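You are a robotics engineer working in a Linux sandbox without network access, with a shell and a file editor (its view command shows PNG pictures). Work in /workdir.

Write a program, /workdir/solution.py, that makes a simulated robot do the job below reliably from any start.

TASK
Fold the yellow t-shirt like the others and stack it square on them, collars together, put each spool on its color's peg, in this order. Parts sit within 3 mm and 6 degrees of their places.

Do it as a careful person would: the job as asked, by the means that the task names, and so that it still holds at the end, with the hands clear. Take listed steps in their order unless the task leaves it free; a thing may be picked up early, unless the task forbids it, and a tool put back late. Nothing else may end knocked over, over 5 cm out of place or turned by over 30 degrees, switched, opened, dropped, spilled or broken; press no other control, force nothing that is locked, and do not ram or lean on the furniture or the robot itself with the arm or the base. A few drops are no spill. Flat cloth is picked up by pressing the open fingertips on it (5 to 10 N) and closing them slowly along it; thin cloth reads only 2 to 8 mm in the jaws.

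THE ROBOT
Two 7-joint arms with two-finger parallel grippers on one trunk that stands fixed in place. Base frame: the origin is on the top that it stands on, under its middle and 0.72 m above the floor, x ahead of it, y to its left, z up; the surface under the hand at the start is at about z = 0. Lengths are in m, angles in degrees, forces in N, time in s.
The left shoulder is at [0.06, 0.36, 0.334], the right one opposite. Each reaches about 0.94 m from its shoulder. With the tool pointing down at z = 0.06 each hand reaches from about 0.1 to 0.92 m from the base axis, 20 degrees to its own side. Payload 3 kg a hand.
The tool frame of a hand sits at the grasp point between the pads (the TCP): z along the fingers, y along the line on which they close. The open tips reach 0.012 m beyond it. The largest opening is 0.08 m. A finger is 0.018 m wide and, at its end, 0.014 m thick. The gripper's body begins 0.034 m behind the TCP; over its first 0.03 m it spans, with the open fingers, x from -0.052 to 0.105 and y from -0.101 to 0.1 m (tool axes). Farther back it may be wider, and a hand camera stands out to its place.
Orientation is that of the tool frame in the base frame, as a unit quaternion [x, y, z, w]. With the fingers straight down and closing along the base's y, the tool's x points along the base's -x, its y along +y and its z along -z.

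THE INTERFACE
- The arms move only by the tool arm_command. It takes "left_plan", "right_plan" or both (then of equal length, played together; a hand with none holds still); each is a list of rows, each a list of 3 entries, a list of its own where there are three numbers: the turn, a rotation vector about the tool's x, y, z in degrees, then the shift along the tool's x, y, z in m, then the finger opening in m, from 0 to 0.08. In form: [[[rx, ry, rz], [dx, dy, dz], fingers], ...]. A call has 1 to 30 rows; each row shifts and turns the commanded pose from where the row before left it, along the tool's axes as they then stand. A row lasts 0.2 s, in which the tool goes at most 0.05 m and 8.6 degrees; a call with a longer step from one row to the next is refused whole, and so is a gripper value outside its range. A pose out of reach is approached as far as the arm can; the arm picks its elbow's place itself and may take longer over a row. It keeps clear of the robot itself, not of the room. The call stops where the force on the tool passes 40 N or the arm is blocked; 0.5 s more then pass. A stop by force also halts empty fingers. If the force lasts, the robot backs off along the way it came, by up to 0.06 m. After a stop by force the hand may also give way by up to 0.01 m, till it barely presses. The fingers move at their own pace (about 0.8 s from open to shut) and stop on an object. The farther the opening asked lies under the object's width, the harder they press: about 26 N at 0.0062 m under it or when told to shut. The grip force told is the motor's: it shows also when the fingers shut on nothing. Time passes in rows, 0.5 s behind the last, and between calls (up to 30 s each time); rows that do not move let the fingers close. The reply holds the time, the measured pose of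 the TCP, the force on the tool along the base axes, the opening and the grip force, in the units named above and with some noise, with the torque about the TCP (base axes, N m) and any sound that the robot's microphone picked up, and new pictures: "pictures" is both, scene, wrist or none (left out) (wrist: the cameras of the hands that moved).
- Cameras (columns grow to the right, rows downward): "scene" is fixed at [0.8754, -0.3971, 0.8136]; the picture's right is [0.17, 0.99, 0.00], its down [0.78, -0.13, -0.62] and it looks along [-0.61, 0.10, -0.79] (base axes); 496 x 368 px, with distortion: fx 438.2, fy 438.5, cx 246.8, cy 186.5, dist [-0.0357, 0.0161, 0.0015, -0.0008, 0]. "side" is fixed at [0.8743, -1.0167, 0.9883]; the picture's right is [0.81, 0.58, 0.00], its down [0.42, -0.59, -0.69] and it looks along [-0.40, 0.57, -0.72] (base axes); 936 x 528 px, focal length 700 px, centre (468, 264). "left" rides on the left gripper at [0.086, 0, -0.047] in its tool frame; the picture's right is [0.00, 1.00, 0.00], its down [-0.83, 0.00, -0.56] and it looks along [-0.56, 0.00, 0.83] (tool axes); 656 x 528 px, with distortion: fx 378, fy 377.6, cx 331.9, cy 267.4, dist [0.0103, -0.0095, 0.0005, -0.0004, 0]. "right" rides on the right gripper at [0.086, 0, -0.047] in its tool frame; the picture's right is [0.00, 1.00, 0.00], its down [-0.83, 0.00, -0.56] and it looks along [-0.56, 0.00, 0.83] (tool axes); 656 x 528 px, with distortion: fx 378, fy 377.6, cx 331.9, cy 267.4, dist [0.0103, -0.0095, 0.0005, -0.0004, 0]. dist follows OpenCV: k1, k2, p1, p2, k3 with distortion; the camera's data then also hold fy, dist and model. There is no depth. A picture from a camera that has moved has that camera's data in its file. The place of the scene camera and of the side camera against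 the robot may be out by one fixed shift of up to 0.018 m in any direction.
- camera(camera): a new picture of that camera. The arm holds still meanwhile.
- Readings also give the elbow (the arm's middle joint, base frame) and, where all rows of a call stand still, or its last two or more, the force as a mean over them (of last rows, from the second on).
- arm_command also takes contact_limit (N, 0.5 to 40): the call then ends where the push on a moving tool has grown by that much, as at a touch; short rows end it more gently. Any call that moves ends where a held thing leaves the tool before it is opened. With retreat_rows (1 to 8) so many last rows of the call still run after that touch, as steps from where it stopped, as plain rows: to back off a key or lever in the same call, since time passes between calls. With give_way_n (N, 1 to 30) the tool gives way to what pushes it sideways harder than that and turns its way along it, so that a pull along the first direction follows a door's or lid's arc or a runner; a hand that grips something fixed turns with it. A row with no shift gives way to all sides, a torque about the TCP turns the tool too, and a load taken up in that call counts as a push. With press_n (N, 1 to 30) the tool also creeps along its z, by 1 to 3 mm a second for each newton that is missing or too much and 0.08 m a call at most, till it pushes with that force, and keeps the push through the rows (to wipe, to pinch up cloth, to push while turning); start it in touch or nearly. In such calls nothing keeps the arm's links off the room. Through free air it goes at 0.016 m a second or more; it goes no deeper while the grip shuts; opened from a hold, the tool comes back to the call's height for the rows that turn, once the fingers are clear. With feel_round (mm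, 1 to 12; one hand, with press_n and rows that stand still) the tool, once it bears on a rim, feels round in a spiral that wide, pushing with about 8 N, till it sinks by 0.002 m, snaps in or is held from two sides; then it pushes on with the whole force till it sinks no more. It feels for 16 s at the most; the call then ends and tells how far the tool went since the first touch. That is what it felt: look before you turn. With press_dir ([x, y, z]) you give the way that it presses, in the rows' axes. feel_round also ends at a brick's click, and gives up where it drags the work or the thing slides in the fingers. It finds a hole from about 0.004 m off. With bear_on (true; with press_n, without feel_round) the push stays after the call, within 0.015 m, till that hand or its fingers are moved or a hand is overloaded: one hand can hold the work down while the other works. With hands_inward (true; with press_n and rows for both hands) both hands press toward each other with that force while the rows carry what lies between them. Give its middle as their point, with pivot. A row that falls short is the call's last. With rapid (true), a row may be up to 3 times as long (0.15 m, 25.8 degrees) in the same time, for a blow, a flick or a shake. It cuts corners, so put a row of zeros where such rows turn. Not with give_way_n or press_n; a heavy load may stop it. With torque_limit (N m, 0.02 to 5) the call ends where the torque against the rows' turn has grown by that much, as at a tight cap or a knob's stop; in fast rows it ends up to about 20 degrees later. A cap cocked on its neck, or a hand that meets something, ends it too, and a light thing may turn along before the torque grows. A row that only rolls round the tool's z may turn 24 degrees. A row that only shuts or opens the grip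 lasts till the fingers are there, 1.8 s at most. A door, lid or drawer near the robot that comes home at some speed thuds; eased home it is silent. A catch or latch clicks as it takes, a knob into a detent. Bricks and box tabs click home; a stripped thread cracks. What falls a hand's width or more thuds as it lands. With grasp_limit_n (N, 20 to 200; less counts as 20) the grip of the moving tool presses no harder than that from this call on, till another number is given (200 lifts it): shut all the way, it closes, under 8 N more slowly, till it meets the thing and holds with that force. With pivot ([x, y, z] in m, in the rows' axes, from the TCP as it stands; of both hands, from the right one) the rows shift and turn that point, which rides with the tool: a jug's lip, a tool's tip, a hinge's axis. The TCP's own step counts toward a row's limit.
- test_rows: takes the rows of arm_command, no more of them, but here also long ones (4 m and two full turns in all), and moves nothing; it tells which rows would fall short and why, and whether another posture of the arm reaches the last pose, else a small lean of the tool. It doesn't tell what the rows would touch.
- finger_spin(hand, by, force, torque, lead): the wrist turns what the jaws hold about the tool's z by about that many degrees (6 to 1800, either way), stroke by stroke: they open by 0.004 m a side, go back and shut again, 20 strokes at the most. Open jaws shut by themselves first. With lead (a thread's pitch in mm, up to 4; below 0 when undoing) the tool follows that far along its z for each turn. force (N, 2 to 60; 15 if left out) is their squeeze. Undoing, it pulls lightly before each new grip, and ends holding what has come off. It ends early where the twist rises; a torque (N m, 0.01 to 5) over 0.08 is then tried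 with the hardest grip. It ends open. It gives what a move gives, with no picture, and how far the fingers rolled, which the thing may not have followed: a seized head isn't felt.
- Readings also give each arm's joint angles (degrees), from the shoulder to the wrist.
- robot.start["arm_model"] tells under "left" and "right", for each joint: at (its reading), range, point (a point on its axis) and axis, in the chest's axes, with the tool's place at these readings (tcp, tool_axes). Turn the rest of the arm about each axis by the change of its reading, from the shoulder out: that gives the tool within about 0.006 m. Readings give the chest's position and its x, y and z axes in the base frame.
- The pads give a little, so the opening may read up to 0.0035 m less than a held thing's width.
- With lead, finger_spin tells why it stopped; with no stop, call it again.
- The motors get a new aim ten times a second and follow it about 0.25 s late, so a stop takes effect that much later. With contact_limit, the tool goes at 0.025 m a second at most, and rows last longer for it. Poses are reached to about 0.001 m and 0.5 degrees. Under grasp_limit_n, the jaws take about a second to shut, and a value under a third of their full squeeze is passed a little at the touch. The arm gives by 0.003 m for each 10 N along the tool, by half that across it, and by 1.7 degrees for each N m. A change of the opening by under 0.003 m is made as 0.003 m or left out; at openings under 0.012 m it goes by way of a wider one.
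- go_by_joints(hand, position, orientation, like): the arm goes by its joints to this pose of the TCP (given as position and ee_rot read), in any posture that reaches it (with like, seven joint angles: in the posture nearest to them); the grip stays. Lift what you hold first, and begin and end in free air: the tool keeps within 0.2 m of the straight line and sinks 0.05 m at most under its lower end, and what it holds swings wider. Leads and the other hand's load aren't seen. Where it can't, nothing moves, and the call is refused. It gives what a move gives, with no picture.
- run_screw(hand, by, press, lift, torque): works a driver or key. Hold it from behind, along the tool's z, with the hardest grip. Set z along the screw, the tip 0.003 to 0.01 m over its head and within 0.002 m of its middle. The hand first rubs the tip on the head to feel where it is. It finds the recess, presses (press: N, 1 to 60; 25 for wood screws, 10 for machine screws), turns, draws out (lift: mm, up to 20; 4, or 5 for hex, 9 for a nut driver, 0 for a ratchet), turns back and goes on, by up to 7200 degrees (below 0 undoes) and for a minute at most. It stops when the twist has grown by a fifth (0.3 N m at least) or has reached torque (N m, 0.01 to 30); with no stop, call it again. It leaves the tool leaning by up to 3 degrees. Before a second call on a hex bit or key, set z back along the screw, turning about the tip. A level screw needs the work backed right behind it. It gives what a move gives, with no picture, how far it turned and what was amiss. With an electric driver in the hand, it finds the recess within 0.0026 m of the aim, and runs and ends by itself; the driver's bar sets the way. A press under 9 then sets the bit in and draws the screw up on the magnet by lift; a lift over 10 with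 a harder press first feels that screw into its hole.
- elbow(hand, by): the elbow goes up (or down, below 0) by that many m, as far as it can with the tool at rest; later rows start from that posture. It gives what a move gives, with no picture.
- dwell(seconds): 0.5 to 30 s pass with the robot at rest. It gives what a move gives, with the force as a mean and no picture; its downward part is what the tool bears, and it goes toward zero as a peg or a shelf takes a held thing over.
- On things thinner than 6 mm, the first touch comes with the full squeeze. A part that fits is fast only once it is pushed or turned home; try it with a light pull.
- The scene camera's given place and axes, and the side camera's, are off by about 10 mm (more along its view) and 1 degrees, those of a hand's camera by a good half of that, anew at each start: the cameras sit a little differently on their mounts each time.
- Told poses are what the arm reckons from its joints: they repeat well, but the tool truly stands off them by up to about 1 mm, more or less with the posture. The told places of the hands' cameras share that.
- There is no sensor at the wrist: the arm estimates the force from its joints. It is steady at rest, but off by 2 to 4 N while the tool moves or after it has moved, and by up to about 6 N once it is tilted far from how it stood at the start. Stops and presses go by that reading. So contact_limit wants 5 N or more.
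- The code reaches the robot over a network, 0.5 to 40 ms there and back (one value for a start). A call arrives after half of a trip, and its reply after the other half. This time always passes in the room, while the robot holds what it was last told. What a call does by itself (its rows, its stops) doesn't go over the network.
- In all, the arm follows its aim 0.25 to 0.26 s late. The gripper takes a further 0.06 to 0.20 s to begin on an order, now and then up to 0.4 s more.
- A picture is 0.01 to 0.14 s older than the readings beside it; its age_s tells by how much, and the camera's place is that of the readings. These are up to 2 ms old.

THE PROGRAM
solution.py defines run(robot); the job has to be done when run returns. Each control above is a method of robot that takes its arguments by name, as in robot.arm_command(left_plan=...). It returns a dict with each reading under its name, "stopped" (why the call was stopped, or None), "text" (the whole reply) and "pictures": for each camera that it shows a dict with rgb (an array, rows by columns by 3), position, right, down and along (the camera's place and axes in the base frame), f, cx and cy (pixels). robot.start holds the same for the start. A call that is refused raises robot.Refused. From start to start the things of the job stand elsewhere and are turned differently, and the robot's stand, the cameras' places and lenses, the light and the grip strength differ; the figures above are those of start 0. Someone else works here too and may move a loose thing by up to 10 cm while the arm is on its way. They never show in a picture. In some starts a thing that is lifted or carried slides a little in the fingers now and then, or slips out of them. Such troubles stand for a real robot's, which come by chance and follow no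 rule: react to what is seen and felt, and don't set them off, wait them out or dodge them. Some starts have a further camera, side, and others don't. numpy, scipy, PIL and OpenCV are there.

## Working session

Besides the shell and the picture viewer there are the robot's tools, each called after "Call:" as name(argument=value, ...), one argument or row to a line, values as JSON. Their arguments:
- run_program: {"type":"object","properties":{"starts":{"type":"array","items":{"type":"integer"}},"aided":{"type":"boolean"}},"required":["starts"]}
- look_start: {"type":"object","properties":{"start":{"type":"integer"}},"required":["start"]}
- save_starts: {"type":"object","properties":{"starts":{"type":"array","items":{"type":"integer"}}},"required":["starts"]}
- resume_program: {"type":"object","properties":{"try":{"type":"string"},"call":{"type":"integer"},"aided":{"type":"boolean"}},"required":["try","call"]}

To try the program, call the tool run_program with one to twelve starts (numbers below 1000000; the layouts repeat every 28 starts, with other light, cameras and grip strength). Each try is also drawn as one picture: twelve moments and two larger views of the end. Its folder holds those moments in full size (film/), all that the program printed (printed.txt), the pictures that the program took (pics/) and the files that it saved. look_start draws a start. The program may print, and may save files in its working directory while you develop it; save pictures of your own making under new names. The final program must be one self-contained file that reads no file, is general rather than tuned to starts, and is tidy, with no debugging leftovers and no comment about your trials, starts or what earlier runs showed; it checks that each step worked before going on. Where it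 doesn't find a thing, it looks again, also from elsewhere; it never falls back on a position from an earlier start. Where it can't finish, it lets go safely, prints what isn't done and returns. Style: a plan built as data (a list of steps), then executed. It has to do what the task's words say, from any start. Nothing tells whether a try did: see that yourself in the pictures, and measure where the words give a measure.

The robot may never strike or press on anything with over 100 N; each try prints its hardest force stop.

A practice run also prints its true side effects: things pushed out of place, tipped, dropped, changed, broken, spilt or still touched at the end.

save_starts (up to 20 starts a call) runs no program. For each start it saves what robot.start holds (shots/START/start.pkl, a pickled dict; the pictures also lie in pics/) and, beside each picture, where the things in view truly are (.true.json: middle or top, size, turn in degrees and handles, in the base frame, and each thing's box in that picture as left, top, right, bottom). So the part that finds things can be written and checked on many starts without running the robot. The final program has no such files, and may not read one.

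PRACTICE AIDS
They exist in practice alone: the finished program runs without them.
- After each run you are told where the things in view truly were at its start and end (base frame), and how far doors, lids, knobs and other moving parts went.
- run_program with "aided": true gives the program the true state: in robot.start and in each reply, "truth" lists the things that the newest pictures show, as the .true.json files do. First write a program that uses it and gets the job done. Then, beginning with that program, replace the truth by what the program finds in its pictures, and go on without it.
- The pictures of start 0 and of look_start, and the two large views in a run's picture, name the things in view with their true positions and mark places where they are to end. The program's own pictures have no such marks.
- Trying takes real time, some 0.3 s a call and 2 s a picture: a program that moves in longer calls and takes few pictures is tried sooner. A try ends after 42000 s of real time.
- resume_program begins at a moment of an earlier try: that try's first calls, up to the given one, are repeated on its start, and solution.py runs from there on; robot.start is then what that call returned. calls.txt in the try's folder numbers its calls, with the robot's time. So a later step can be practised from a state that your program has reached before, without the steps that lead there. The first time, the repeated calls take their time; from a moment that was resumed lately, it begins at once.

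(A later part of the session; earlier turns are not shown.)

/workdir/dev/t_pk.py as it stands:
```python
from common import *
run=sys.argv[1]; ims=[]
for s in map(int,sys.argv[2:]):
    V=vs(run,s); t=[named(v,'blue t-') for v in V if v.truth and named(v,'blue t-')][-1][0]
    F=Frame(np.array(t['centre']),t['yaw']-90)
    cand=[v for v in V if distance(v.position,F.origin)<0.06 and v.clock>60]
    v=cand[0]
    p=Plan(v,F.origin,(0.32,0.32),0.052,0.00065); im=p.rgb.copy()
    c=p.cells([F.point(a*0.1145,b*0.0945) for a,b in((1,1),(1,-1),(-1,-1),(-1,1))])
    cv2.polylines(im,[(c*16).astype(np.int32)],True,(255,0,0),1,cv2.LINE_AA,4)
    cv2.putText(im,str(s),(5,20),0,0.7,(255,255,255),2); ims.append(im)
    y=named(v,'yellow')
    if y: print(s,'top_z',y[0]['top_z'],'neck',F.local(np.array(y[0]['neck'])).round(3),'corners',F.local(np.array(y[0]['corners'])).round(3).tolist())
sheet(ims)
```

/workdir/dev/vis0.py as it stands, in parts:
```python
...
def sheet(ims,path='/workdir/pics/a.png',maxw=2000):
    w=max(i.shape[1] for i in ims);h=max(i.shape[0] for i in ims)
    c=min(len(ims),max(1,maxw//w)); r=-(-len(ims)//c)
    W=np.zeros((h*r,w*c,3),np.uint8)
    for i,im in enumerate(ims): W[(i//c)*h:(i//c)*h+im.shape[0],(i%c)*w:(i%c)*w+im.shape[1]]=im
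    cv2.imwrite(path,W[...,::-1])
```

Call:
run_program(
  starts=[0,11,1,5,2,13,4,18,9,8,3,25],
  aided=true,
)

```text
start 0: the program crashed; ended at 92 s after 63 calls; force stops 0; side effects: none; picture: runs/011_start0/film.png
truly, at the start (base frame, m): yellow t-shirt middle [0.356, -0.155, 0.002], its own corners (two of the hem, then the upper outer ends) [[0.587, 0.012, 0.002], [0.588, -0.321, 0.002], [0.241, -0.407, 0.003], [0.241, 0.097, 0.003]], the middle of its top edge [0.153, -0.155, 0.002], 100% lying open; red darning spool middle [0.464, -0.394, 0.022], turned 51.0 degrees; green darning spool middle [0.381, -0.367, 0.022], turned 131.0 degrees; white darning spool middle [0.436, -0.514, 0.022], turned 121.0 degrees; blue darning spool middle [0.53, -0.477, 0.022], turned -44.0 degrees; orange darning spool middle [0.394, -0.683, 0.022], turned -78.0 degrees; purple darning spool middle [0.517, -0.661, 0.022], turned -88.0 degrees; spool peg board middle [0.28, -0.54, 0.029], turned 90.0 degrees; folded blue t-shirt middle [0.449, 0.257, 0.031], turned 111.0 degrees; folded green t-shirt middle [0.446, 0.264, 0.01], turned 109.0 degrees
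truly, at the end (base frame, m): yellow t-shirt middle [0.36, -0.109, 0.007], its own corners (two of the hem, then the upper outer ends) [[0.586, -0.173, 0.002], [0.589, -0.109, 0.002], [0.242, -0.191, 0.002], [0.256, -0.062, 0.005]], the middle of its top edge [0.162, -0.111, 0.002], 51% lying open; red darning spool middle [0.464, -0.394, 0.022], turned 51.0 degrees; green darning spool middle [0.381, -0.367, 0.022], turned 131.0 degrees; white darning spool middle [0.436, -0.514, 0.022], turned 121.0 degrees; blue darning spool middle [0.53, -0.477, 0.022], turned -44.0 degrees; orange darning spool middle [0.394, -0.683, 0.022], turned -78.0 degrees; purple darning spool middle [0.517, -0.661, 0.022], turned -88.0 degrees; spool peg board middle [0.28, -0.54, 0.029], turned 90.0 degrees
  ! t=91 a pose is out of reach ['left hand out of reach, approached as far as the arm can: row 2 (row 2: the arm is stretched; short by 0.006 m and 0.0 degrees)']
a pose is out of reach
  ! t=92 a pose is out of reach ['left hand out of reach, approached as far as the arm can: row 1 (row 1: the arm is stretched; short by 0.032 m and 0.0 degrees)']
Traceback (most recent call last):
  File "solution.py", line 720, in run
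    second(job.rig)
    ~~~~~~^^^^^^^^^
  File "solution.py", line 707, in second
    rig.move({"left": [rig.shifted("left", np.array([0.0, -0.1, 0]))]}); rig.look("left")
    ~~~~~~~~^^^^^^^^^^^^^^^^^^^^^^^^^^^^^^^^^^^^^^^^^^^^^^^^^^^^^^^^^^^
  File "solution.py", line 284, in move
    raise StepFailed(trouble)
<run_path>.StepFailed: a pose is out of reach

start 11: the program ran to its end; ended at 129 s after 84 calls; force stops 0; side effects: none; picture: runs/011_start11/film.png
truly, at the start (base frame, m): yellow t-shirt middle [0.356, -0.055, 0.002], its own corners (two of the hem, then the upper outer ends) [[0.587, 0.112, 0.002], [0.588, -0.221, 0.002], [0.241, -0.307, 0.003], [0.241, 0.197, 0.003]], the middle of its top edge [0.153, -0.055, 0.002], 100% lying open; red darning spool middle [0.533, -0.512, 0.022], turned 157.0 degrees; green darning spool middle [0.453, -0.437, 0.022], turned -174.0 degrees; white darning spool middle [0.396, -0.436, 0.022], turned -58.0 degrees; blue darning spool middle [0.542, -0.345, 0.022], turned -69.0 degrees; orange darning spool middle [0.506, -0.435, 0.022], turned 170.0 degrees; purple darning spool middle [0.348, -0.568, 0.022], turned 56.0 degrees; spool peg board middle [0.28, -0.44, 0.029], turned 90.0 degrees
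truly, at the end (base frame, m): yellow t-shirt middle [0.347, 0.346, 0.055], its own corners (two of the hem, then the upper outer ends) [[0.263, 0.297, 0.057], [0.249, 0.373, 0.045], [0.266, 0.326, 0.053], [0.296, 0.359, 0.056]], the middle of its top edge [0.241, 0.355, 0.044], 28% lying open; red darning spool middle [0.533, -0.512, 0.022], turned 157.0 degrees; green darning spool middle [0.453, -0.437, 0.022], turned -174.0 degrees; white darning spool middle [0.396, -0.436, 0.022], turned -58.0 degrees; blue darning spool middle [0.542, -0.345, 0.022], turned -69.0 degrees; orange darning spool middle [0.506, -0.435, 0.022], turned 170.0 degrees; purple darning spool middle [0.348, -0.568, 0.022], turned 56.0 degrees; spool peg board middle [0.28, -0.44, 0.029], turned 90.0 degrees; folded blue t-shirt middle [0.338, 0.342, 0.031], turned 85.0 degrees; folded green t-shirt middle [0.34, 0.355, 0.01], turned 82.0 degrees
   strip -0.5 [-0.083  0.083] [-0.092  0.086] [-0.084  0.085]
   lean 35 (30, 0)
   packet [-0.003 -0.01 ] [0.002 0.021] [array([-0.099,  0.108]), array([-0.084,  0.09 ])]

start 1: the program ran to its end; ended at 126 s after 84 calls; force stops 0; side effects: none; picture: runs/011_start1/film.png
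truly, at the start (base frame, m): yellow t-shirt middle [0.356, -0.055, 0.002], its own corners (two of the hem, then the upper outer ends) [[0.587, 0.112, 0.002], [0.588, -0.221, 0.002], [0.241, -0.307, 0.003], [0.241, 0.197, 0.003]], the middle of its top edge [0.153, -0.055, 0.002], 100% lying open; red darning spool middle [0.383, -0.364, 0.022], turned 115.0 degrees; green darning spool middle [0.455, -0.48, 0.022], turned -65.0 degrees; white darning spool middle [0.54, -0.314, 0.022], turned -90.0 degrees; blue darning spool middle [0.477, -0.255, 0.022], turned 69.0 degrees; orange darning spool middle [0.529, -0.548, 0.022], turned -21.0 degrees; purple darning spool middle [0.566, -0.41, 0.022], turned -144.0 degrees; spool peg board middle [0.28, -0.44, 0.029], turned 90.0 degrees
truly, at the end (base frame, m): yellow t-shirt middle [0.463, 0.334, 0.055], its own corners (two of the hem, then the upper outer ends) [[0.383, 0.308, 0.053], [0.361, 0.362, 0.044], [0.387, 0.298, 0.058], [0.415, 0.349, 0.059]], the middle of its top edge [0.358, 0.332, 0.043], 28% lying open; red darning spool middle [0.383, -0.364, 0.022], turned 115.0 degrees; green darning spool middle [0.455, -0.48, 0.022], turned -65.0 degrees; white darning spool middle [0.54, -0.314, 0.022], turned -90.0 degrees; blue darning spool middle [0.477, -0.255, 0.022], turned 69.0 degrees; orange darning spool middle [0.529, -0.548, 0.022], turned -21.0 degrees; purple darning spool middle [0.566, -0.41, 0.022], turned -144.0 degrees; spool peg board middle [0.28, -0.44, 0.029], turned 90.0 degrees; folded blue t-shirt middle [0.453, 0.335, 0.031], turned 88.0 degrees; folded green t-shirt middle [0.454, 0.346, 0.01], turned 85.0 degrees
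   strip 0.5 [-0.085  0.085] [-0.089  0.086] [-0.085  0.085]
   lean 0 (30, 0)
   packet [-0.002 -0.01 ] [0.005 0.015] [array([-0.101,  0.106]), array([-0.09 ,  0.089])]

start 5: the program ran to its end; ended at 135 s after 84 calls; force stops 0; side effects: none; picture: runs/011_start5/film.png
truly, at the start (base frame, m): yellow t-shirt middle [0.356, -0.055, 0.002], its own corners (two of the hem, then the upper outer ends) [[0.587, 0.112, 0.002], [0.588, -0.221, 0.002], [0.241, -0.307, 0.003], [0.241, 0.197, 0.003]], the middle of its top edge [0.153, -0.055, 0.002], 100% lying open; red darning spool middle [0.582, -0.36, 0.022], turned -160.0 degrees; green darning spool middle [0.494, -0.487, 0.022], turned -3.0 degrees; white darning spool middle [0.466, -0.373, 0.022], turned -101.0 degrees; blue darning spool middle [0.398, -0.324, 0.022], turned 62.0 degrees; orange darning spool middle [0.425, -0.447, 0.022], turned -74.0 degrees; purple darning spool middle [0.559, -0.502, 0.022], turned -155.0 degrees; spool peg board middle [0.28, -0.44, 0.029], turned 90.0 degrees; folded blue t-shirt middle [0.467, 0.276, 0.031], turned 90.0 degrees
truly, at the end (base frame, m): yellow t-shirt middle [0.472, 0.274, 0.057], its own corners (two of the hem, then the upper outer ends) [[0.395, 0.226, 0.05], [0.385, 0.302, 0.043], [0.405, 0.269, 0.045], [0.417, 0.298, 0.069]], the middle of its top edge [0.366, 0.263, 0.043], 28% lying open; red darning spool middle [0.582, -0.36, 0.022], turned -160.0 degrees; green darning spool middle [0.494, -0.487, 0.022], turned -3.0 degrees; white darning spool middle [0.466, -0.373, 0.022], turned -101.0 degrees; blue darning spool middle [0.398, -0.324, 0.022], turned 62.0 degrees; orange darning spool middle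 [0.425, -0.447, 0.022], turned -74.0 degrees; purple darning spool middle [0.559, -0.502, 0.022], turned -155.0 degrees; spool peg board middle [0.28, -0.44, 0.029], turned 90.0 degrees; folded blue t-shirt middle [0.467, 0.276, 0.031], turned 90.0 degrees; folded green t-shirt middle [0.468, 0.285, 0.01], turned 87.0 degrees
   strip -1.0 [-0.081  0.082] [-0.096  0.085] [-0.081  0.082]
   lean 0 (30, 0)
   packet [-0.01 -0.02] [0.002 0.011] [array([-0.109,  0.1  ]), array([-0.086,  0.087])]

start 2: the program ran to its end; ended at 127 s after 84 calls; force stops 0; side effects: none; picture: runs/011_start2/film.png
truly, at the start (base frame, m): yellow t-shirt middle [0.356, -0.105, 0.002], its own corners (two of the hem, then the upper outer ends) [[0.587, 0.062, 0.002], [0.588, -0.271, 0.002], [0.241, -0.357, 0.003], [0.241, 0.147, 0.003]], the middle of its top edge [0.153, -0.105, 0.002], 100% lying open; red darning spool middle [0.378, -0.332, 0.022], turned 78.0 degrees; green darning spool middle [0.38, -0.545, 0.022], turned -74.0 degrees; white darning spool middle [0.469, -0.354, 0.022], turned 131.0 degrees; blue darning spool middle [0.448, -0.455, 0.022], turned 10.0 degrees; orange darning spool middle [0.409, -0.394, 0.022], turned -118.0 degrees; purple darning spool middle [0.421, -0.599, 0.022], turned -20.0 degrees; spool peg board middle [0.28, -0.49, 0.029], turned 90.0 degrees; folded blue t-shirt middle [0.431, 0.284, 0.031], turned 113.0 degrees
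truly, at the end (base frame, m): yellow t-shirt middle [0.436, 0.29, 0.055], its own corners (two of the hem, then the upper outer ends) [[0.388, 0.187, 0.051], [0.335, 0.275, 0.048], [0.404, 0.242, 0.048], [0.409, 0.228, 0.056]], the middle of its top edge [0.325, 0.282, 0.049], 30% lying open; red darning spool middle [0.378, -0.332, 0.022], turned 78.0 degrees; green darning spool middle [0.38, -0.545, 0.022], turned -74.0 degrees; white darning spool middle [0.469, -0.354, 0.022], turned 131.0 degrees; blue darning spool middle [0.448, -0.455, 0.022], turned 10.0 degrees; orange darning spool middle [0.409, -0.394, 0.022], turned -118.0 degrees; purple darning spool middle [0.421, -0.599, 0.022], turned -20.0 degrees; spool peg board middle [0.28, -0.49, 0.029], turned 90.0 degrees; folded blue t-shirt middle [0.431, 0.284, 0.031], turned 113.0 degrees; folded green t-shirt middle [0.429, 0.292, 0.01], turned 110.0 degrees
   strip 0.6 [-0.094  0.093] [-0.1    0.094] [-0.09  0.09]
   lean 35 (30, 0)
   packet [-0.003 -0.022] [0.005 0.026] [array([-0.112,  0.117]), array([-0.089,  0.097])]
the folded shirt is not square on the pile

start 13: the program crashed; ended at 89 s after 63 calls; force stops 0; side effects: none; picture: runs/011_start13/film.png
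truly, at the start (base frame, m): yellow t-shirt middle [0.356, -0.155, 0.002], its own corners (two of the hem, then the upper outer ends) [[0.587, 0.012, 0.002], [0.588, -0.321, 0.002], [0.241, -0.407, 0.003], [0.241, 0.097, 0.003]], the middle of its top edge [0.153, -0.155, 0.002], 100% lying open; red darning spool middle [0.498, -0.409, 0.022], turned 47.0 degrees; green darning spool middle [0.382, -0.528, 0.022], turned 101.0 degrees; white darning spool middle [0.49, -0.603, 0.022], turned -109.0 degrees; blue darning spool middle [0.436, -0.626, 0.022], turned 173.0 degrees; orange darning spool middle [0.563, -0.408, 0.022], turned -101.0 degrees; purple darning spool middle [0.361, -0.408, 0.022], turned 109.0 degrees; spool peg board middle [0.28, -0.54, 0.029], turned 90.0 degrees
truly, at the end (base frame, m): yellow t-shirt middle [0.356, -0.107, 0.007], its own corners (two of the hem, then the upper outer ends) [[0.577, -0.156, 0.002], [0.584, -0.108, 0.002], [0.237, -0.19, 0.002], [0.261, -0.052, 0.005]], the middle of its top edge [0.16, -0.107, 0.002], 49% lying open; red darning spool middle [0.498, -0.409, 0.022], turned 47.0 degrees; green darning spool middle [0.382, -0.528, 0.022], turned 101.0 degrees; white darning spool middle [0.49, -0.603, 0.022], turned -109.0 degrees; blue darning spool middle [0.436, -0.626, 0.022], turned 173.0 degrees; orange darning spool middle [0.563, -0.408, 0.022], turned -101.0 degrees; purple darning spool middle [0.361, -0.408, 0.022], turned 109.0 degrees; spool peg board middle [0.28, -0.54, 0.029], turned 90.0 degrees
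  ! t=88 a pose is out of reach ['left hand out of reach, approached as far as the arm can: row 2 (row 2: the arm is stretched; short by 0.005 m and 0.0 degrees)']
a pose is out of reach
  ! t=89 a pose is out of reach ['left hand out of reach, approached as far as the arm can: row 1 (row 1: the arm is stretched; short by 0.032 m and 0.0 degrees)']
Traceback (most recent call last):
  File "solution.py", line 720, in run
    second(job.rig)
    ~~~~~~^^^^^^^^^
  File "solution.py", line 707, in second
    rig.move({"left": [rig.shifted("left", np.array([0.0, -0.1, 0]))]}); rig.look("left")
    ~~~~~~~~^^^^^^^^^^^^^^^^^^^^^^^^^^^^^^^^^^^^^^^^^^^^^^^^^^^^^^^^^^^
  File "solution.py", line 284, in move
    raise StepFailed(trouble)
<run_path>.StepFailed: a pose is out of reach

start 4: the program ran to its end; ended at 125 s after 85 calls; force stops 0; side effects: none; picture: runs/011_start4/film.png
truly, at the start (base frame, m): yellow t-shirt middle [0.356, -0.055, 0.002], its own corners (two of the hem, then the upper outer ends) [[0.587, 0.112, 0.002], [0.588, -0.221, 0.002], [0.241, -0.307, 0.003], [0.241, 0.197, 0.003]], the middle of its top edge [0.153, -0.055, 0.002], 100% lying open; red darning spool middle [0.297, -0.572, 0.022], turned -10.0 degrees; green darning spool middle [0.414, -0.278, 0.022], turned -115.0 degrees; white darning spool middle [0.458, -0.509, 0.022], turned -118.0 degrees; blue darning spool middle [0.414, -0.39, 0.022], turned -59.0 degrees; orange darning spool middle [0.388, -0.496, 0.022], turned -176.0 degrees; purple darning spool middle [0.583, -0.278, 0.022], turned -47.0 degrees; spool peg board middle [0.28, -0.44, 0.029], turned 90.0 degrees
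truly, at the end (base frame, m): yellow t-shirt middle [0.414, 0.359, 0.055], its own corners (two of the hem, then the upper outer ends) [[0.361, 0.276, 0.052], [0.28, 0.357, 0.045], [0.38, 0.301, 0.057], [0.372, 0.355, 0.054]], the middle of its top edge [0.322, 0.309, 0.046], 28% lying open; red darning spool middle [0.297, -0.572, 0.022], turned -10.0 degrees; green darning spool middle [0.414, -0.278, 0.022], turned -115.0 degrees; white darning spool middle [0.458, -0.509, 0.022], turned -118.0 degrees; blue darning spool middle [0.414, -0.39, 0.022], turned -59.0 degrees; orange darning spool middle [0.388, -0.496, 0.022], turned -176.0 degrees; purple darning spool middle [0.583, -0.278, 0.022], turned -47.0 degrees; spool peg board middle [0.28, -0.44, 0.029], turned 90.0 degrees; folded blue t-shirt middle [0.406, 0.348, 0.031], turned 121.0 degrees; folded green t-shirt middle [0.403, 0.36, 0.01], turned 118.0 degrees
   strip -0.1 [-0.086  0.086] [-0.092  0.087] [-0.088  0.088]
   lean 35 (40, -15)
   packet [ 0.004 -0.003] [0.007 0.026] [array([-0.091,  0.117]), array([-0.088,  0.088])]
the folded shirt is not square on the pile

start 18: the program crashed; ended at 96 s after 63 calls; force stops 0; side effects: none; picture: runs/011_start18/film.png
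truly, at the start (base frame, m): yellow t-shirt middle [0.356, -0.155, 0.002], its own corners (two of the hem, then the upper outer ends) [[0.587, 0.012, 0.002], [0.588, -0.321, 0.002], [0.241, -0.407, 0.003], [0.241, 0.097, 0.003]], the middle of its top edge [0.153, -0.155, 0.002], 100% lying open; red darning spool middle [0.542, -0.532, 0.022], turned -177.0 degrees; green darning spool middle [0.523, -0.593, 0.022], turned -128.0 degrees; white darning spool middle [0.417, -0.57, 0.022], turned 19.0 degrees; blue darning spool middle [0.548, -0.38, 0.022], turned 132.0 degrees; orange darning spool middle [0.381, -0.348, 0.022], turned -30.0 degrees; purple darning spool middle [0.366, -0.682, 0.022], turned 154.0 degrees; spool peg board middle [0.28, -0.54, 0.029], turned 90.0 degrees
truly, at the end (base frame, m): yellow t-shirt middle [0.359, -0.108, 0.007], its own corners (two of the hem, then the upper outer ends) [[0.587, -0.141, 0.002], [0.587, -0.106, 0.002], [0.241, -0.192, 0.002], [0.26, -0.051, 0.009]], the middle of its top edge [0.162, -0.11, 0.002], 49% lying open; red darning spool middle [0.542, -0.532, 0.022], turned -177.0 degrees; green darning spool middle [0.523, -0.593, 0.022], turned -128.0 degrees; white darning spool middle [0.417, -0.57, 0.022], turned 19.0 degrees; blue darning spool middle [0.548, -0.38, 0.022], turned 132.0 degrees; orange darning spool middle [0.381, -0.348, 0.022], turned -30.0 degrees; purple darning spool middle [0.366, -0.682, 0.022], turned 154.0 degrees; spool peg board middle [0.28, -0.54, 0.029], turned 90.0 degrees
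  ! t=94 a pose is out of reach ['left hand out of reach, approached as far as the arm can: row 2 (row 2: the arm is stretched; short by 0.009 m and 0.0 degrees)']
a pose is out of reach
  ! t=96 a pose is out of reach ['left hand out of reach, approached as far as the arm can: row 1 (row 1: the arm is stretched; short by 0.031 m and 0.0 degrees)']
Traceback (most recent call last):
  File "solution.py", line 720, in run
    second(job.rig)
    ~~~~~~^^^^^^^^^
  File "solution.py", line 707, in second
    rig.move({"left": [rig.shifted("left", np.array([0.0, -0.1, 0]))]}); rig.look("left")
    ~~~~~~~~^^^^^^^^^^^^^^^^^^^^^^^^^^^^^^^^^^^^^^^^^^^^^^^^^^^^^^^^^^^
  File "solution.py", line 284, in move
    raise StepFailed(trouble)
<run_path>.StepFailed: a pose is out of reach

start 9: the program ran to its end; ended at 138 s after 87 calls; force stops 0; side effects: none; picture: runs/011_start9/film.png
truly, at the start (base frame, m): yellow t-shirt middle [0.356, -0.055, 0.002], its own corners (two of the hem, then the upper outer ends) [[0.587, 0.112, 0.002], [0.588, -0.221, 0.002], [0.241, -0.307, 0.003], [0.241, 0.197, 0.003]], the middle of its top edge [0.153, -0.055, 0.002], 100% lying open; red darning spool middle [0.532, -0.457, 0.022], turned 122.0 degrees; green darning spool middle [0.439, -0.272, 0.022], turned 99.0 degrees; white darning spool middle [0.406, -0.59, 0.022], turned 104.0 degrees; blue darning spool middle [0.431, -0.38, 0.022], turned 109.0 degrees; orange darning spool middle [0.428, -0.437, 0.022], turned 84.0 degrees; purple darning spool middle [0.552, -0.337, 0.022], turned -178.0 degrees; spool peg board middle [0.28, -0.44, 0.029], turned 90.0 degrees
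truly, at the end (base frame, m): yellow t-shirt middle [0.373, 0.343, 0.054], its own corners (two of the hem, then the upper outer ends) [[0.306, 0.264, 0.062], [0.266, 0.383, 0.05], [0.323, 0.283, 0.052], [0.323, 0.36, 0.057]], the middle of its top edge [0.268, 0.323, 0.047], 28% lying open; red darning spool middle [0.532, -0.457, 0.022], turned 122.0 degrees; green darning spool middle [0.439, -0.272, 0.022], turned 99.0 degrees; white darning spool middle [0.406, -0.59, 0.022], turned 104.0 degrees; blue darning spool middle [0.431, -0.38, 0.022], turned 109.0 degrees; orange darning spool middle [0.428, -0.437, 0.022], turned 84.0 degrees; purple darning spool middle [0.552, -0.337, 0.022], turned -178.0 degrees; spool peg board middle [0.28, -0.44, 0.029], turned 90.0 degrees; folded blue t-shirt middle [0.364, 0.338, 0.031], turned 103.0 degrees; folded green t-shirt middle [0.362, 0.34, 0.01], turned 100.0 degrees
   strip -0.3 [-0.082  0.082] [-0.096  0.084] [-0.09  0.09]
  ! t=108 stopped in row 5 (right hand): the held thing left the tool; the commanded pose is now the []
   lean 35 (30, 0)
   packet [-0.003 -0.009] [0.006 0.021] [array([-0.099,  0.111]), array([-0.083,  0.088])]

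start 8: the program ran to its end; ended at 126 s after 84 calls; force stops 0; side effects: none; picture: runs/011_start8/film.png
truly, at the start (base frame, m): yellow t-shirt middle [0.356, -0.055, 0.002], its own corners (two of the hem, then the upper outer ends) [[0.587, 0.112, 0.002], [0.588, -0.221, 0.002], [0.241, -0.307, 0.003], [0.241, 0.197, 0.003]], the middle of its top edge [0.153, -0.055, 0.002], 100% lying open; red darning spool middle [0.563, -0.355, 0.022], turned -3.0 degrees; green darning spool middle [0.479, -0.426, 0.022], turned 96.0 degrees; white darning spool middle [0.377, -0.51, 0.022], turned -76.0 degrees; blue darning spool middle [0.43, -0.557, 0.022], turned -84.0 degrees; orange darning spool middle [0.394, -0.35, 0.022], turned 27.0 degrees; purple darning spool middle [0.435, -0.262, 0.022], turned 29.0 degrees; spool peg board middle [0.28, -0.44, 0.029], turned 90.0 degrees; folded blue t-shirt middle [0.47, 0.285, 0.031], turned 96.0 degrees; folded green t-shirt middle [0.468, 0.289, 0.01], turned 94.0 degrees
truly, at the end (base frame, m): yellow t-shirt middle [0.476, 0.296, 0.054], its own corners (two of the hem, then the upper outer ends) [[0.401, 0.208, 0.05], [0.38, 0.349, 0.048], [0.411, 0.243, 0.051], [0.429, 0.307, 0.058]], the middle of its top edge [0.367, 0.304, 0.043], 28% lying open; red darning spool middle [0.563, -0.355, 0.022], turned -3.0 degrees; green darning spool middle [0.479, -0.426, 0.022], turned 96.0 degrees; white darning spool middle [0.377, -0.51, 0.022], turned -76.0 degrees; blue darning spool middle [0.43, -0.557, 0.022], turned -84.0 degrees; orange darning spool middle [0.394, -0.35, 0.022], turned 27.0 degrees; purple darning spool middle [0.435, -0.262, 0.022], turned 29.0 degrees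; spool peg board middle [0.28, -0.44, 0.029], turned 90.0 degrees; folded blue t-shirt middle [0.47, 0.285, 0.031], turned 96.0 degrees; folded green t-shirt middle [0.468, 0.289, 0.01], turned 94.0 degrees
   strip -0.3 [-0.085  0.085] [-0.101  0.086] [-0.087  0.087]
   lean 0 (30, 0)
   packet [-0.009 -0.   ] [0.004 0.031] [array([-0.087,  0.119]), array([-0.084,  0.092])]
the folded shirt is not square on the pile

start 3: the program ran to its end; ended at 132 s after 84 calls; force stops 0; side effects: none; picture: runs/011_start3/film.png
truly, at the start (base frame, m): yellow t-shirt middle [0.356, -0.055, 0.002], its own corners (two of the hem, then the upper outer ends) [[0.587, 0.112, 0.002], [0.588, -0.221, 0.002], [0.241, -0.307, 0.003], [0.241, 0.197, 0.003]], the middle of its top edge [0.153, -0.055, 0.002], 100% lying open; red darning spool middle [0.47, -0.419, 0.022], turned 114.0 degrees; green darning spool middle [0.554, -0.365, 0.022], turned 23.0 degrees; white darning spool middle [0.39, -0.553, 0.022], turned -169.0 degrees; blue darning spool middle [0.414, -0.479, 0.022], turned -99.0 degrees; orange darning spool middle [0.431, -0.349, 0.022], turned -119.0 degrees; purple darning spool middle [0.58, -0.475, 0.022], turned 50.0 degrees; spool peg board middle [0.28, -0.44, 0.029], turned 90.0 degrees
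truly, at the end (base frame, m): yellow t-shirt middle [0.387, 0.339, 0.056], its own corners (two of the hem, then the upper outer ends) [[0.316, 0.266, 0.052], [0.292, 0.322, 0.048], [0.341, 0.311, 0.046], [0.343, 0.375, 0.055]], the middle of its top edge [0.287, 0.291, 0.043], 26% lying open; red darning spool middle [0.47, -0.419, 0.022], turned 114.0 degrees; green darning spool middle [0.554, -0.365, 0.022], turned 23.0 degrees; white darning spool middle [0.39, -0.553, 0.022], turned -169.0 degrees; blue darning spool middle [0.414, -0.479, 0.022], turned -99.0 degrees; orange darning spool middle [0.431, -0.349, 0.022], turned -119.0 degrees; purple darning spool middle [0.58, -0.475, 0.022], turned 50.0 degrees; spool peg board middle [0.28, -0.44, 0.029], turned 90.0 degrees; folded blue t-shirt middle [0.359, 0.331, 0.031], turned 109.0 degrees; folded green t-shirt middle [0.357, 0.337, 0.01], turned 107.0 degrees
   strip -2.4 [-0.078  0.078] [-0.092  0.081] [-0.083  0.083]
   lean 35 (30, 0)
   packet [ 0.012 -0.004] [0.01  0.002] [array([-0.094,  0.089]), array([-0.085,  0.083])]

start 25: the program crashed; ended at 90 s after 63 calls; force stops 0; side effects: none; picture: runs/011_start25/film.png
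truly, at the start (base frame, m): yellow t-shirt middle [0.356, -0.155, 0.002], its own corners (two of the hem, then the upper outer ends) [[0.587, 0.012, 0.002], [0.588, -0.321, 0.002], [0.241, -0.407, 0.003], [0.241, 0.097, 0.003]], the middle of its top edge [0.153, -0.155, 0.002], 100% lying open; red darning spool middle [0.493, -0.413, 0.022], turned -175.0 degrees; green darning spool middle [0.435, -0.465, 0.022], turned 112.0 degrees; white darning spool middle [0.35, -0.663, 0.022], turned 63.0 degrees; blue darning spool middle [0.575, -0.431, 0.022], turned -61.0 degrees; orange darning spool middle [0.354, -0.418, 0.022], turned 75.0 degrees; purple darning spool middle [0.48, -0.632, 0.022], turned -77.0 degrees; spool peg board middle [0.28, -0.54, 0.029], turned 90.0 degrees
truly, at the end (base frame, m): yellow t-shirt middle [0.359, -0.107, 0.008], its own corners (two of the hem, then the upper outer ends) [[0.585, -0.158, 0.002], [0.589, -0.102, 0.002], [0.244, -0.192, 0.002], [0.261, -0.043, 0.005]], the middle of its top edge [0.163, -0.111, 0.002], 49% lying open; red darning spool middle [0.493, -0.413, 0.022], turned -175.0 degrees; green darning spool middle [0.435, -0.465, 0.022], turned 112.0 degrees; white darning spool middle [0.35, -0.663, 0.022], turned 63.0 degrees; blue darning spool middle [0.575, -0.431, 0.022], turned -61.0 degrees; orange darning spool middle [0.354, -0.418, 0.022], turned 75.0 degrees; purple darning spool middle [0.48, -0.632, 0.022], turned -77.0 degrees; spool peg board middle [0.28, -0.54, 0.029], turned 90.0 degrees
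  ! t=90 a pose is out of reach ['left hand out of reach, approached as far as the arm can: row 2 (row 2: the arm is stretched; short by 0.01 m and 0.0 degrees)']
a pose is out of reach
  ! t=90 a pose is out of reach ['left hand out of reach, approached as far as the arm can: row 1 (row 1: the arm is stretched; short by 0.032 m and 0.0 degrees)']
Traceback (most recent call last):
  File "solution.py", line 720, in run
    second(job.rig)
    ~~~~~~^^^^^^^^^
  File "solution.py", line 707, in second
    rig.move({"left": [rig.shifted("left", np.array([0.0, -0.1, 0]))]}); rig.look("left")
    ~~~~~~~~^^^^^^^^^^^^^^^^^^^^^^^^^^^^^^^^^^^^^^^^^^^^^^^^^^^^^^^^^^^
  File "solution.py", line 284, in move
    raise StepFailed(trouble)
<run_path>.StepFailed: a pose is out of reach
```

```bash
cd /workdir/dev; sed -i 's/and v.clock>60/and v.clock>100/' t_pk.py; python t_pk.py 011 11 1 5 2 4 9 8 3 | cut -c1-140; grep -B4 -A3 "held thing" ../runs/011_start9/log.txt | cut -c1-220 | head -12
```

```text
11 top_z 0.078 neck [-0.098  0.004] corners [[-0.083, -0.098], [0.103, -0.082], [0.11, 0.077], [-0.096, 0.095]]
1 top_z 0.079 neck [-0.095 -0.006] corners [[-0.092, 0.105], [-0.077, -0.101], [0.109, -0.084], [0.108, 0.087]]
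5 top_z 0.078 neck [-0.101 -0.013] corners [[-0.098, 0.097], [-0.083, -0.106], [0.109, -0.077], [0.1, 0.086]]
2 top_z 0.096 neck [-0.098  0.04 ] corners [[-0.091, 0.117], [-0.07, -0.104], [0.102, -0.08], [0.108, 0.091]]
4 top_z 0.076 neck [-0.092  0.01 ] corners [[-0.088, 0.114], [-0.084, -0.085], [0.114, -0.084], [0.108, 0.077]]
9 top_z 0.077 neck [-0.097  0.007] corners [[-0.088, 0.107], [-0.08, -0.098], [0.112, -0.077], [0.108, 0.083]]
8 top_z 0.079 neck [-0.1   0.03] corners [[-0.085, 0.118], [-0.1, -0.064], [0.1, -0.085], [0.102, 0.089]]
3 top_z 0.084 neck [-0.081 -0.014] corners [[-0.079, 0.087], [-0.071, -0.092], [0.117, -0.081], [0.113, 0.085]]
t=97.1 v15 {} None | l [ 0.4221 -0.1553  0.4511] F=[ 0.  -1.6  0.7] gap=0.0799 g=0
t=101.3 v16 {} None | l [0.3766 0.1952 0.1829] F=[ 0.  -1.6  1.3] gap=0.0799 g=0 r [ 0.3734 -0.2089  0.1818] F=[ 0.9 -1.7  1.6] gap=0.0799 g=0
t=103.8 v16 {} None | l [0.3769 0.0537 0.0234] F=[-0.8 -1.7  3. ] gap=0.0495 g=0 r [ 0.3753 -0.0684  0.0245] F=[2.3 0.6 0.6] gap=0.0498 g=0
t=105.3 v16 {'press_n': 7.0} None | l [0.3769 0.0532 0.019 ] F=[-0.8 -0.7  4.2] gap=0.0495 g=0 r [ 0.3758 -0.0677  0.0189] F=[1.5 3.  4. ] gap=0.0498 g=0
t=108.1 v16 {'press_n': 7.0} stopped in row 5 (right hand): the held thing left the tool; the commanded pose is now the measured one | l [0.3768 0.0523 0.0187] F=[ 0.1 -1.   5.1] gap=0.0116 g=2 r [ 0.3763 -0.0674  0.0187
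clock: 108.1
left_position: [0.3768, 0.0523, 0.0187]
left_ee_rot: [0.706, 0.705, -0.049, 0.051]
--
left joints allow a turn about the tool's z of: [210.0, -50.0]
right joints allow a turn about the tool's z of: [30.0, -210.0]
chest position: [0.0001, -0.0001, 0.3339]
```

View /workdir/pics/a.png

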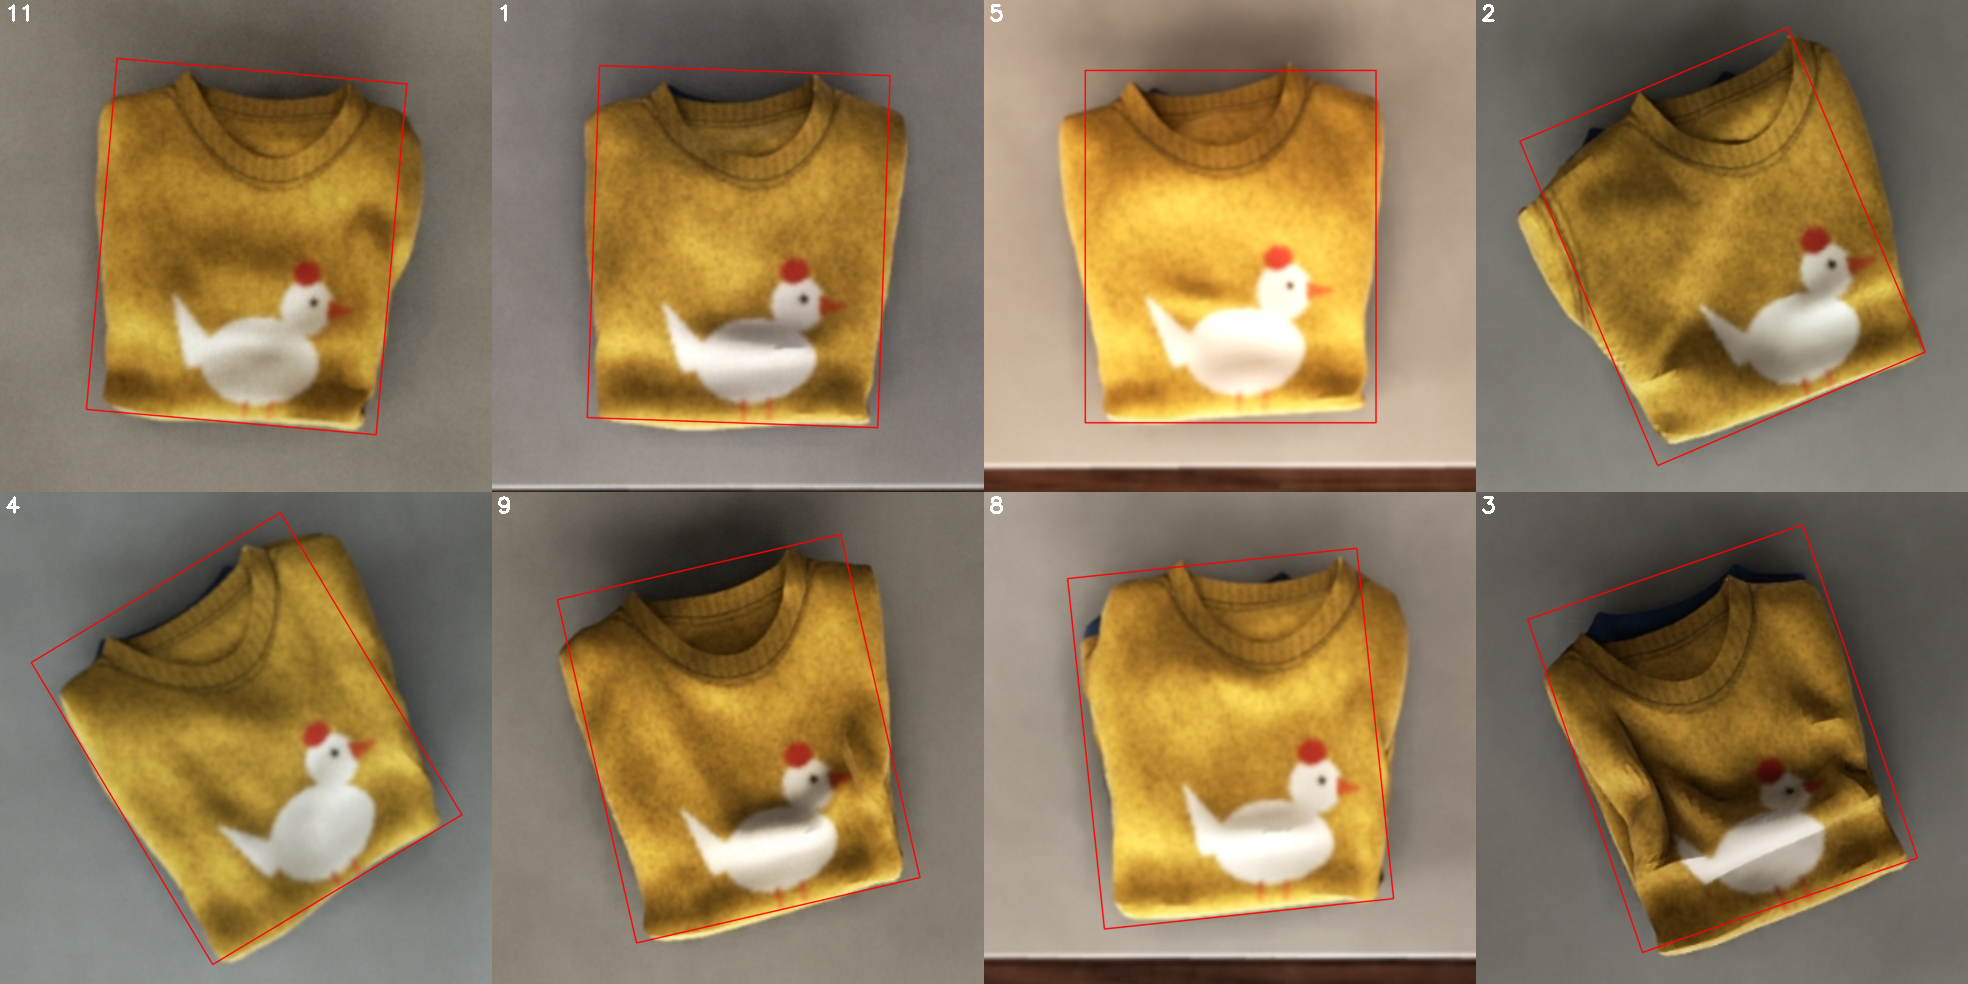

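```bash
cd /workdir; python - <<'E'
import cv2,glob,sys,numpy as np
sys.path.insert(0,'dev'); from vis0 import sheet
ims=[]
for s in (11,1,5,2,4,9,8,3):
    im=cv2.imread(glob.glob(f'runs/011_start{s}/shot*.png')[0])[...,::-1]
    h=cv2.cvtColor(np.ascontiguousarray(im),cv2.COLOR_RGB2HSV); m=((h[...,0]>17)&(h[...,0]<30)&(h[...,1]>150)).astype(np.uint8)
    n,l,st,c=cv2.connectedComponentsWithStats(cv2.morphologyEx(m,cv2.MORPH_OPEN,np.ones((3,3))))
    x,y=c[1+st[1:,4].argmax()].astype(int) if n>1 else (300,200)
    p=cv2.copyMakeBorder(im,100,100,100,100,0)[y+10:y+200,x:x+200]
    p=cv2.resize(p,None,fx=2.4,fy=2.4,interpolation=cv2.INTER_CUBIC); cv2.putText(p,str(s),(5,20),0,0.7,(255,0,0),2); ims.append(p)
sheet(ims)
E
```

```text
(no output)
```

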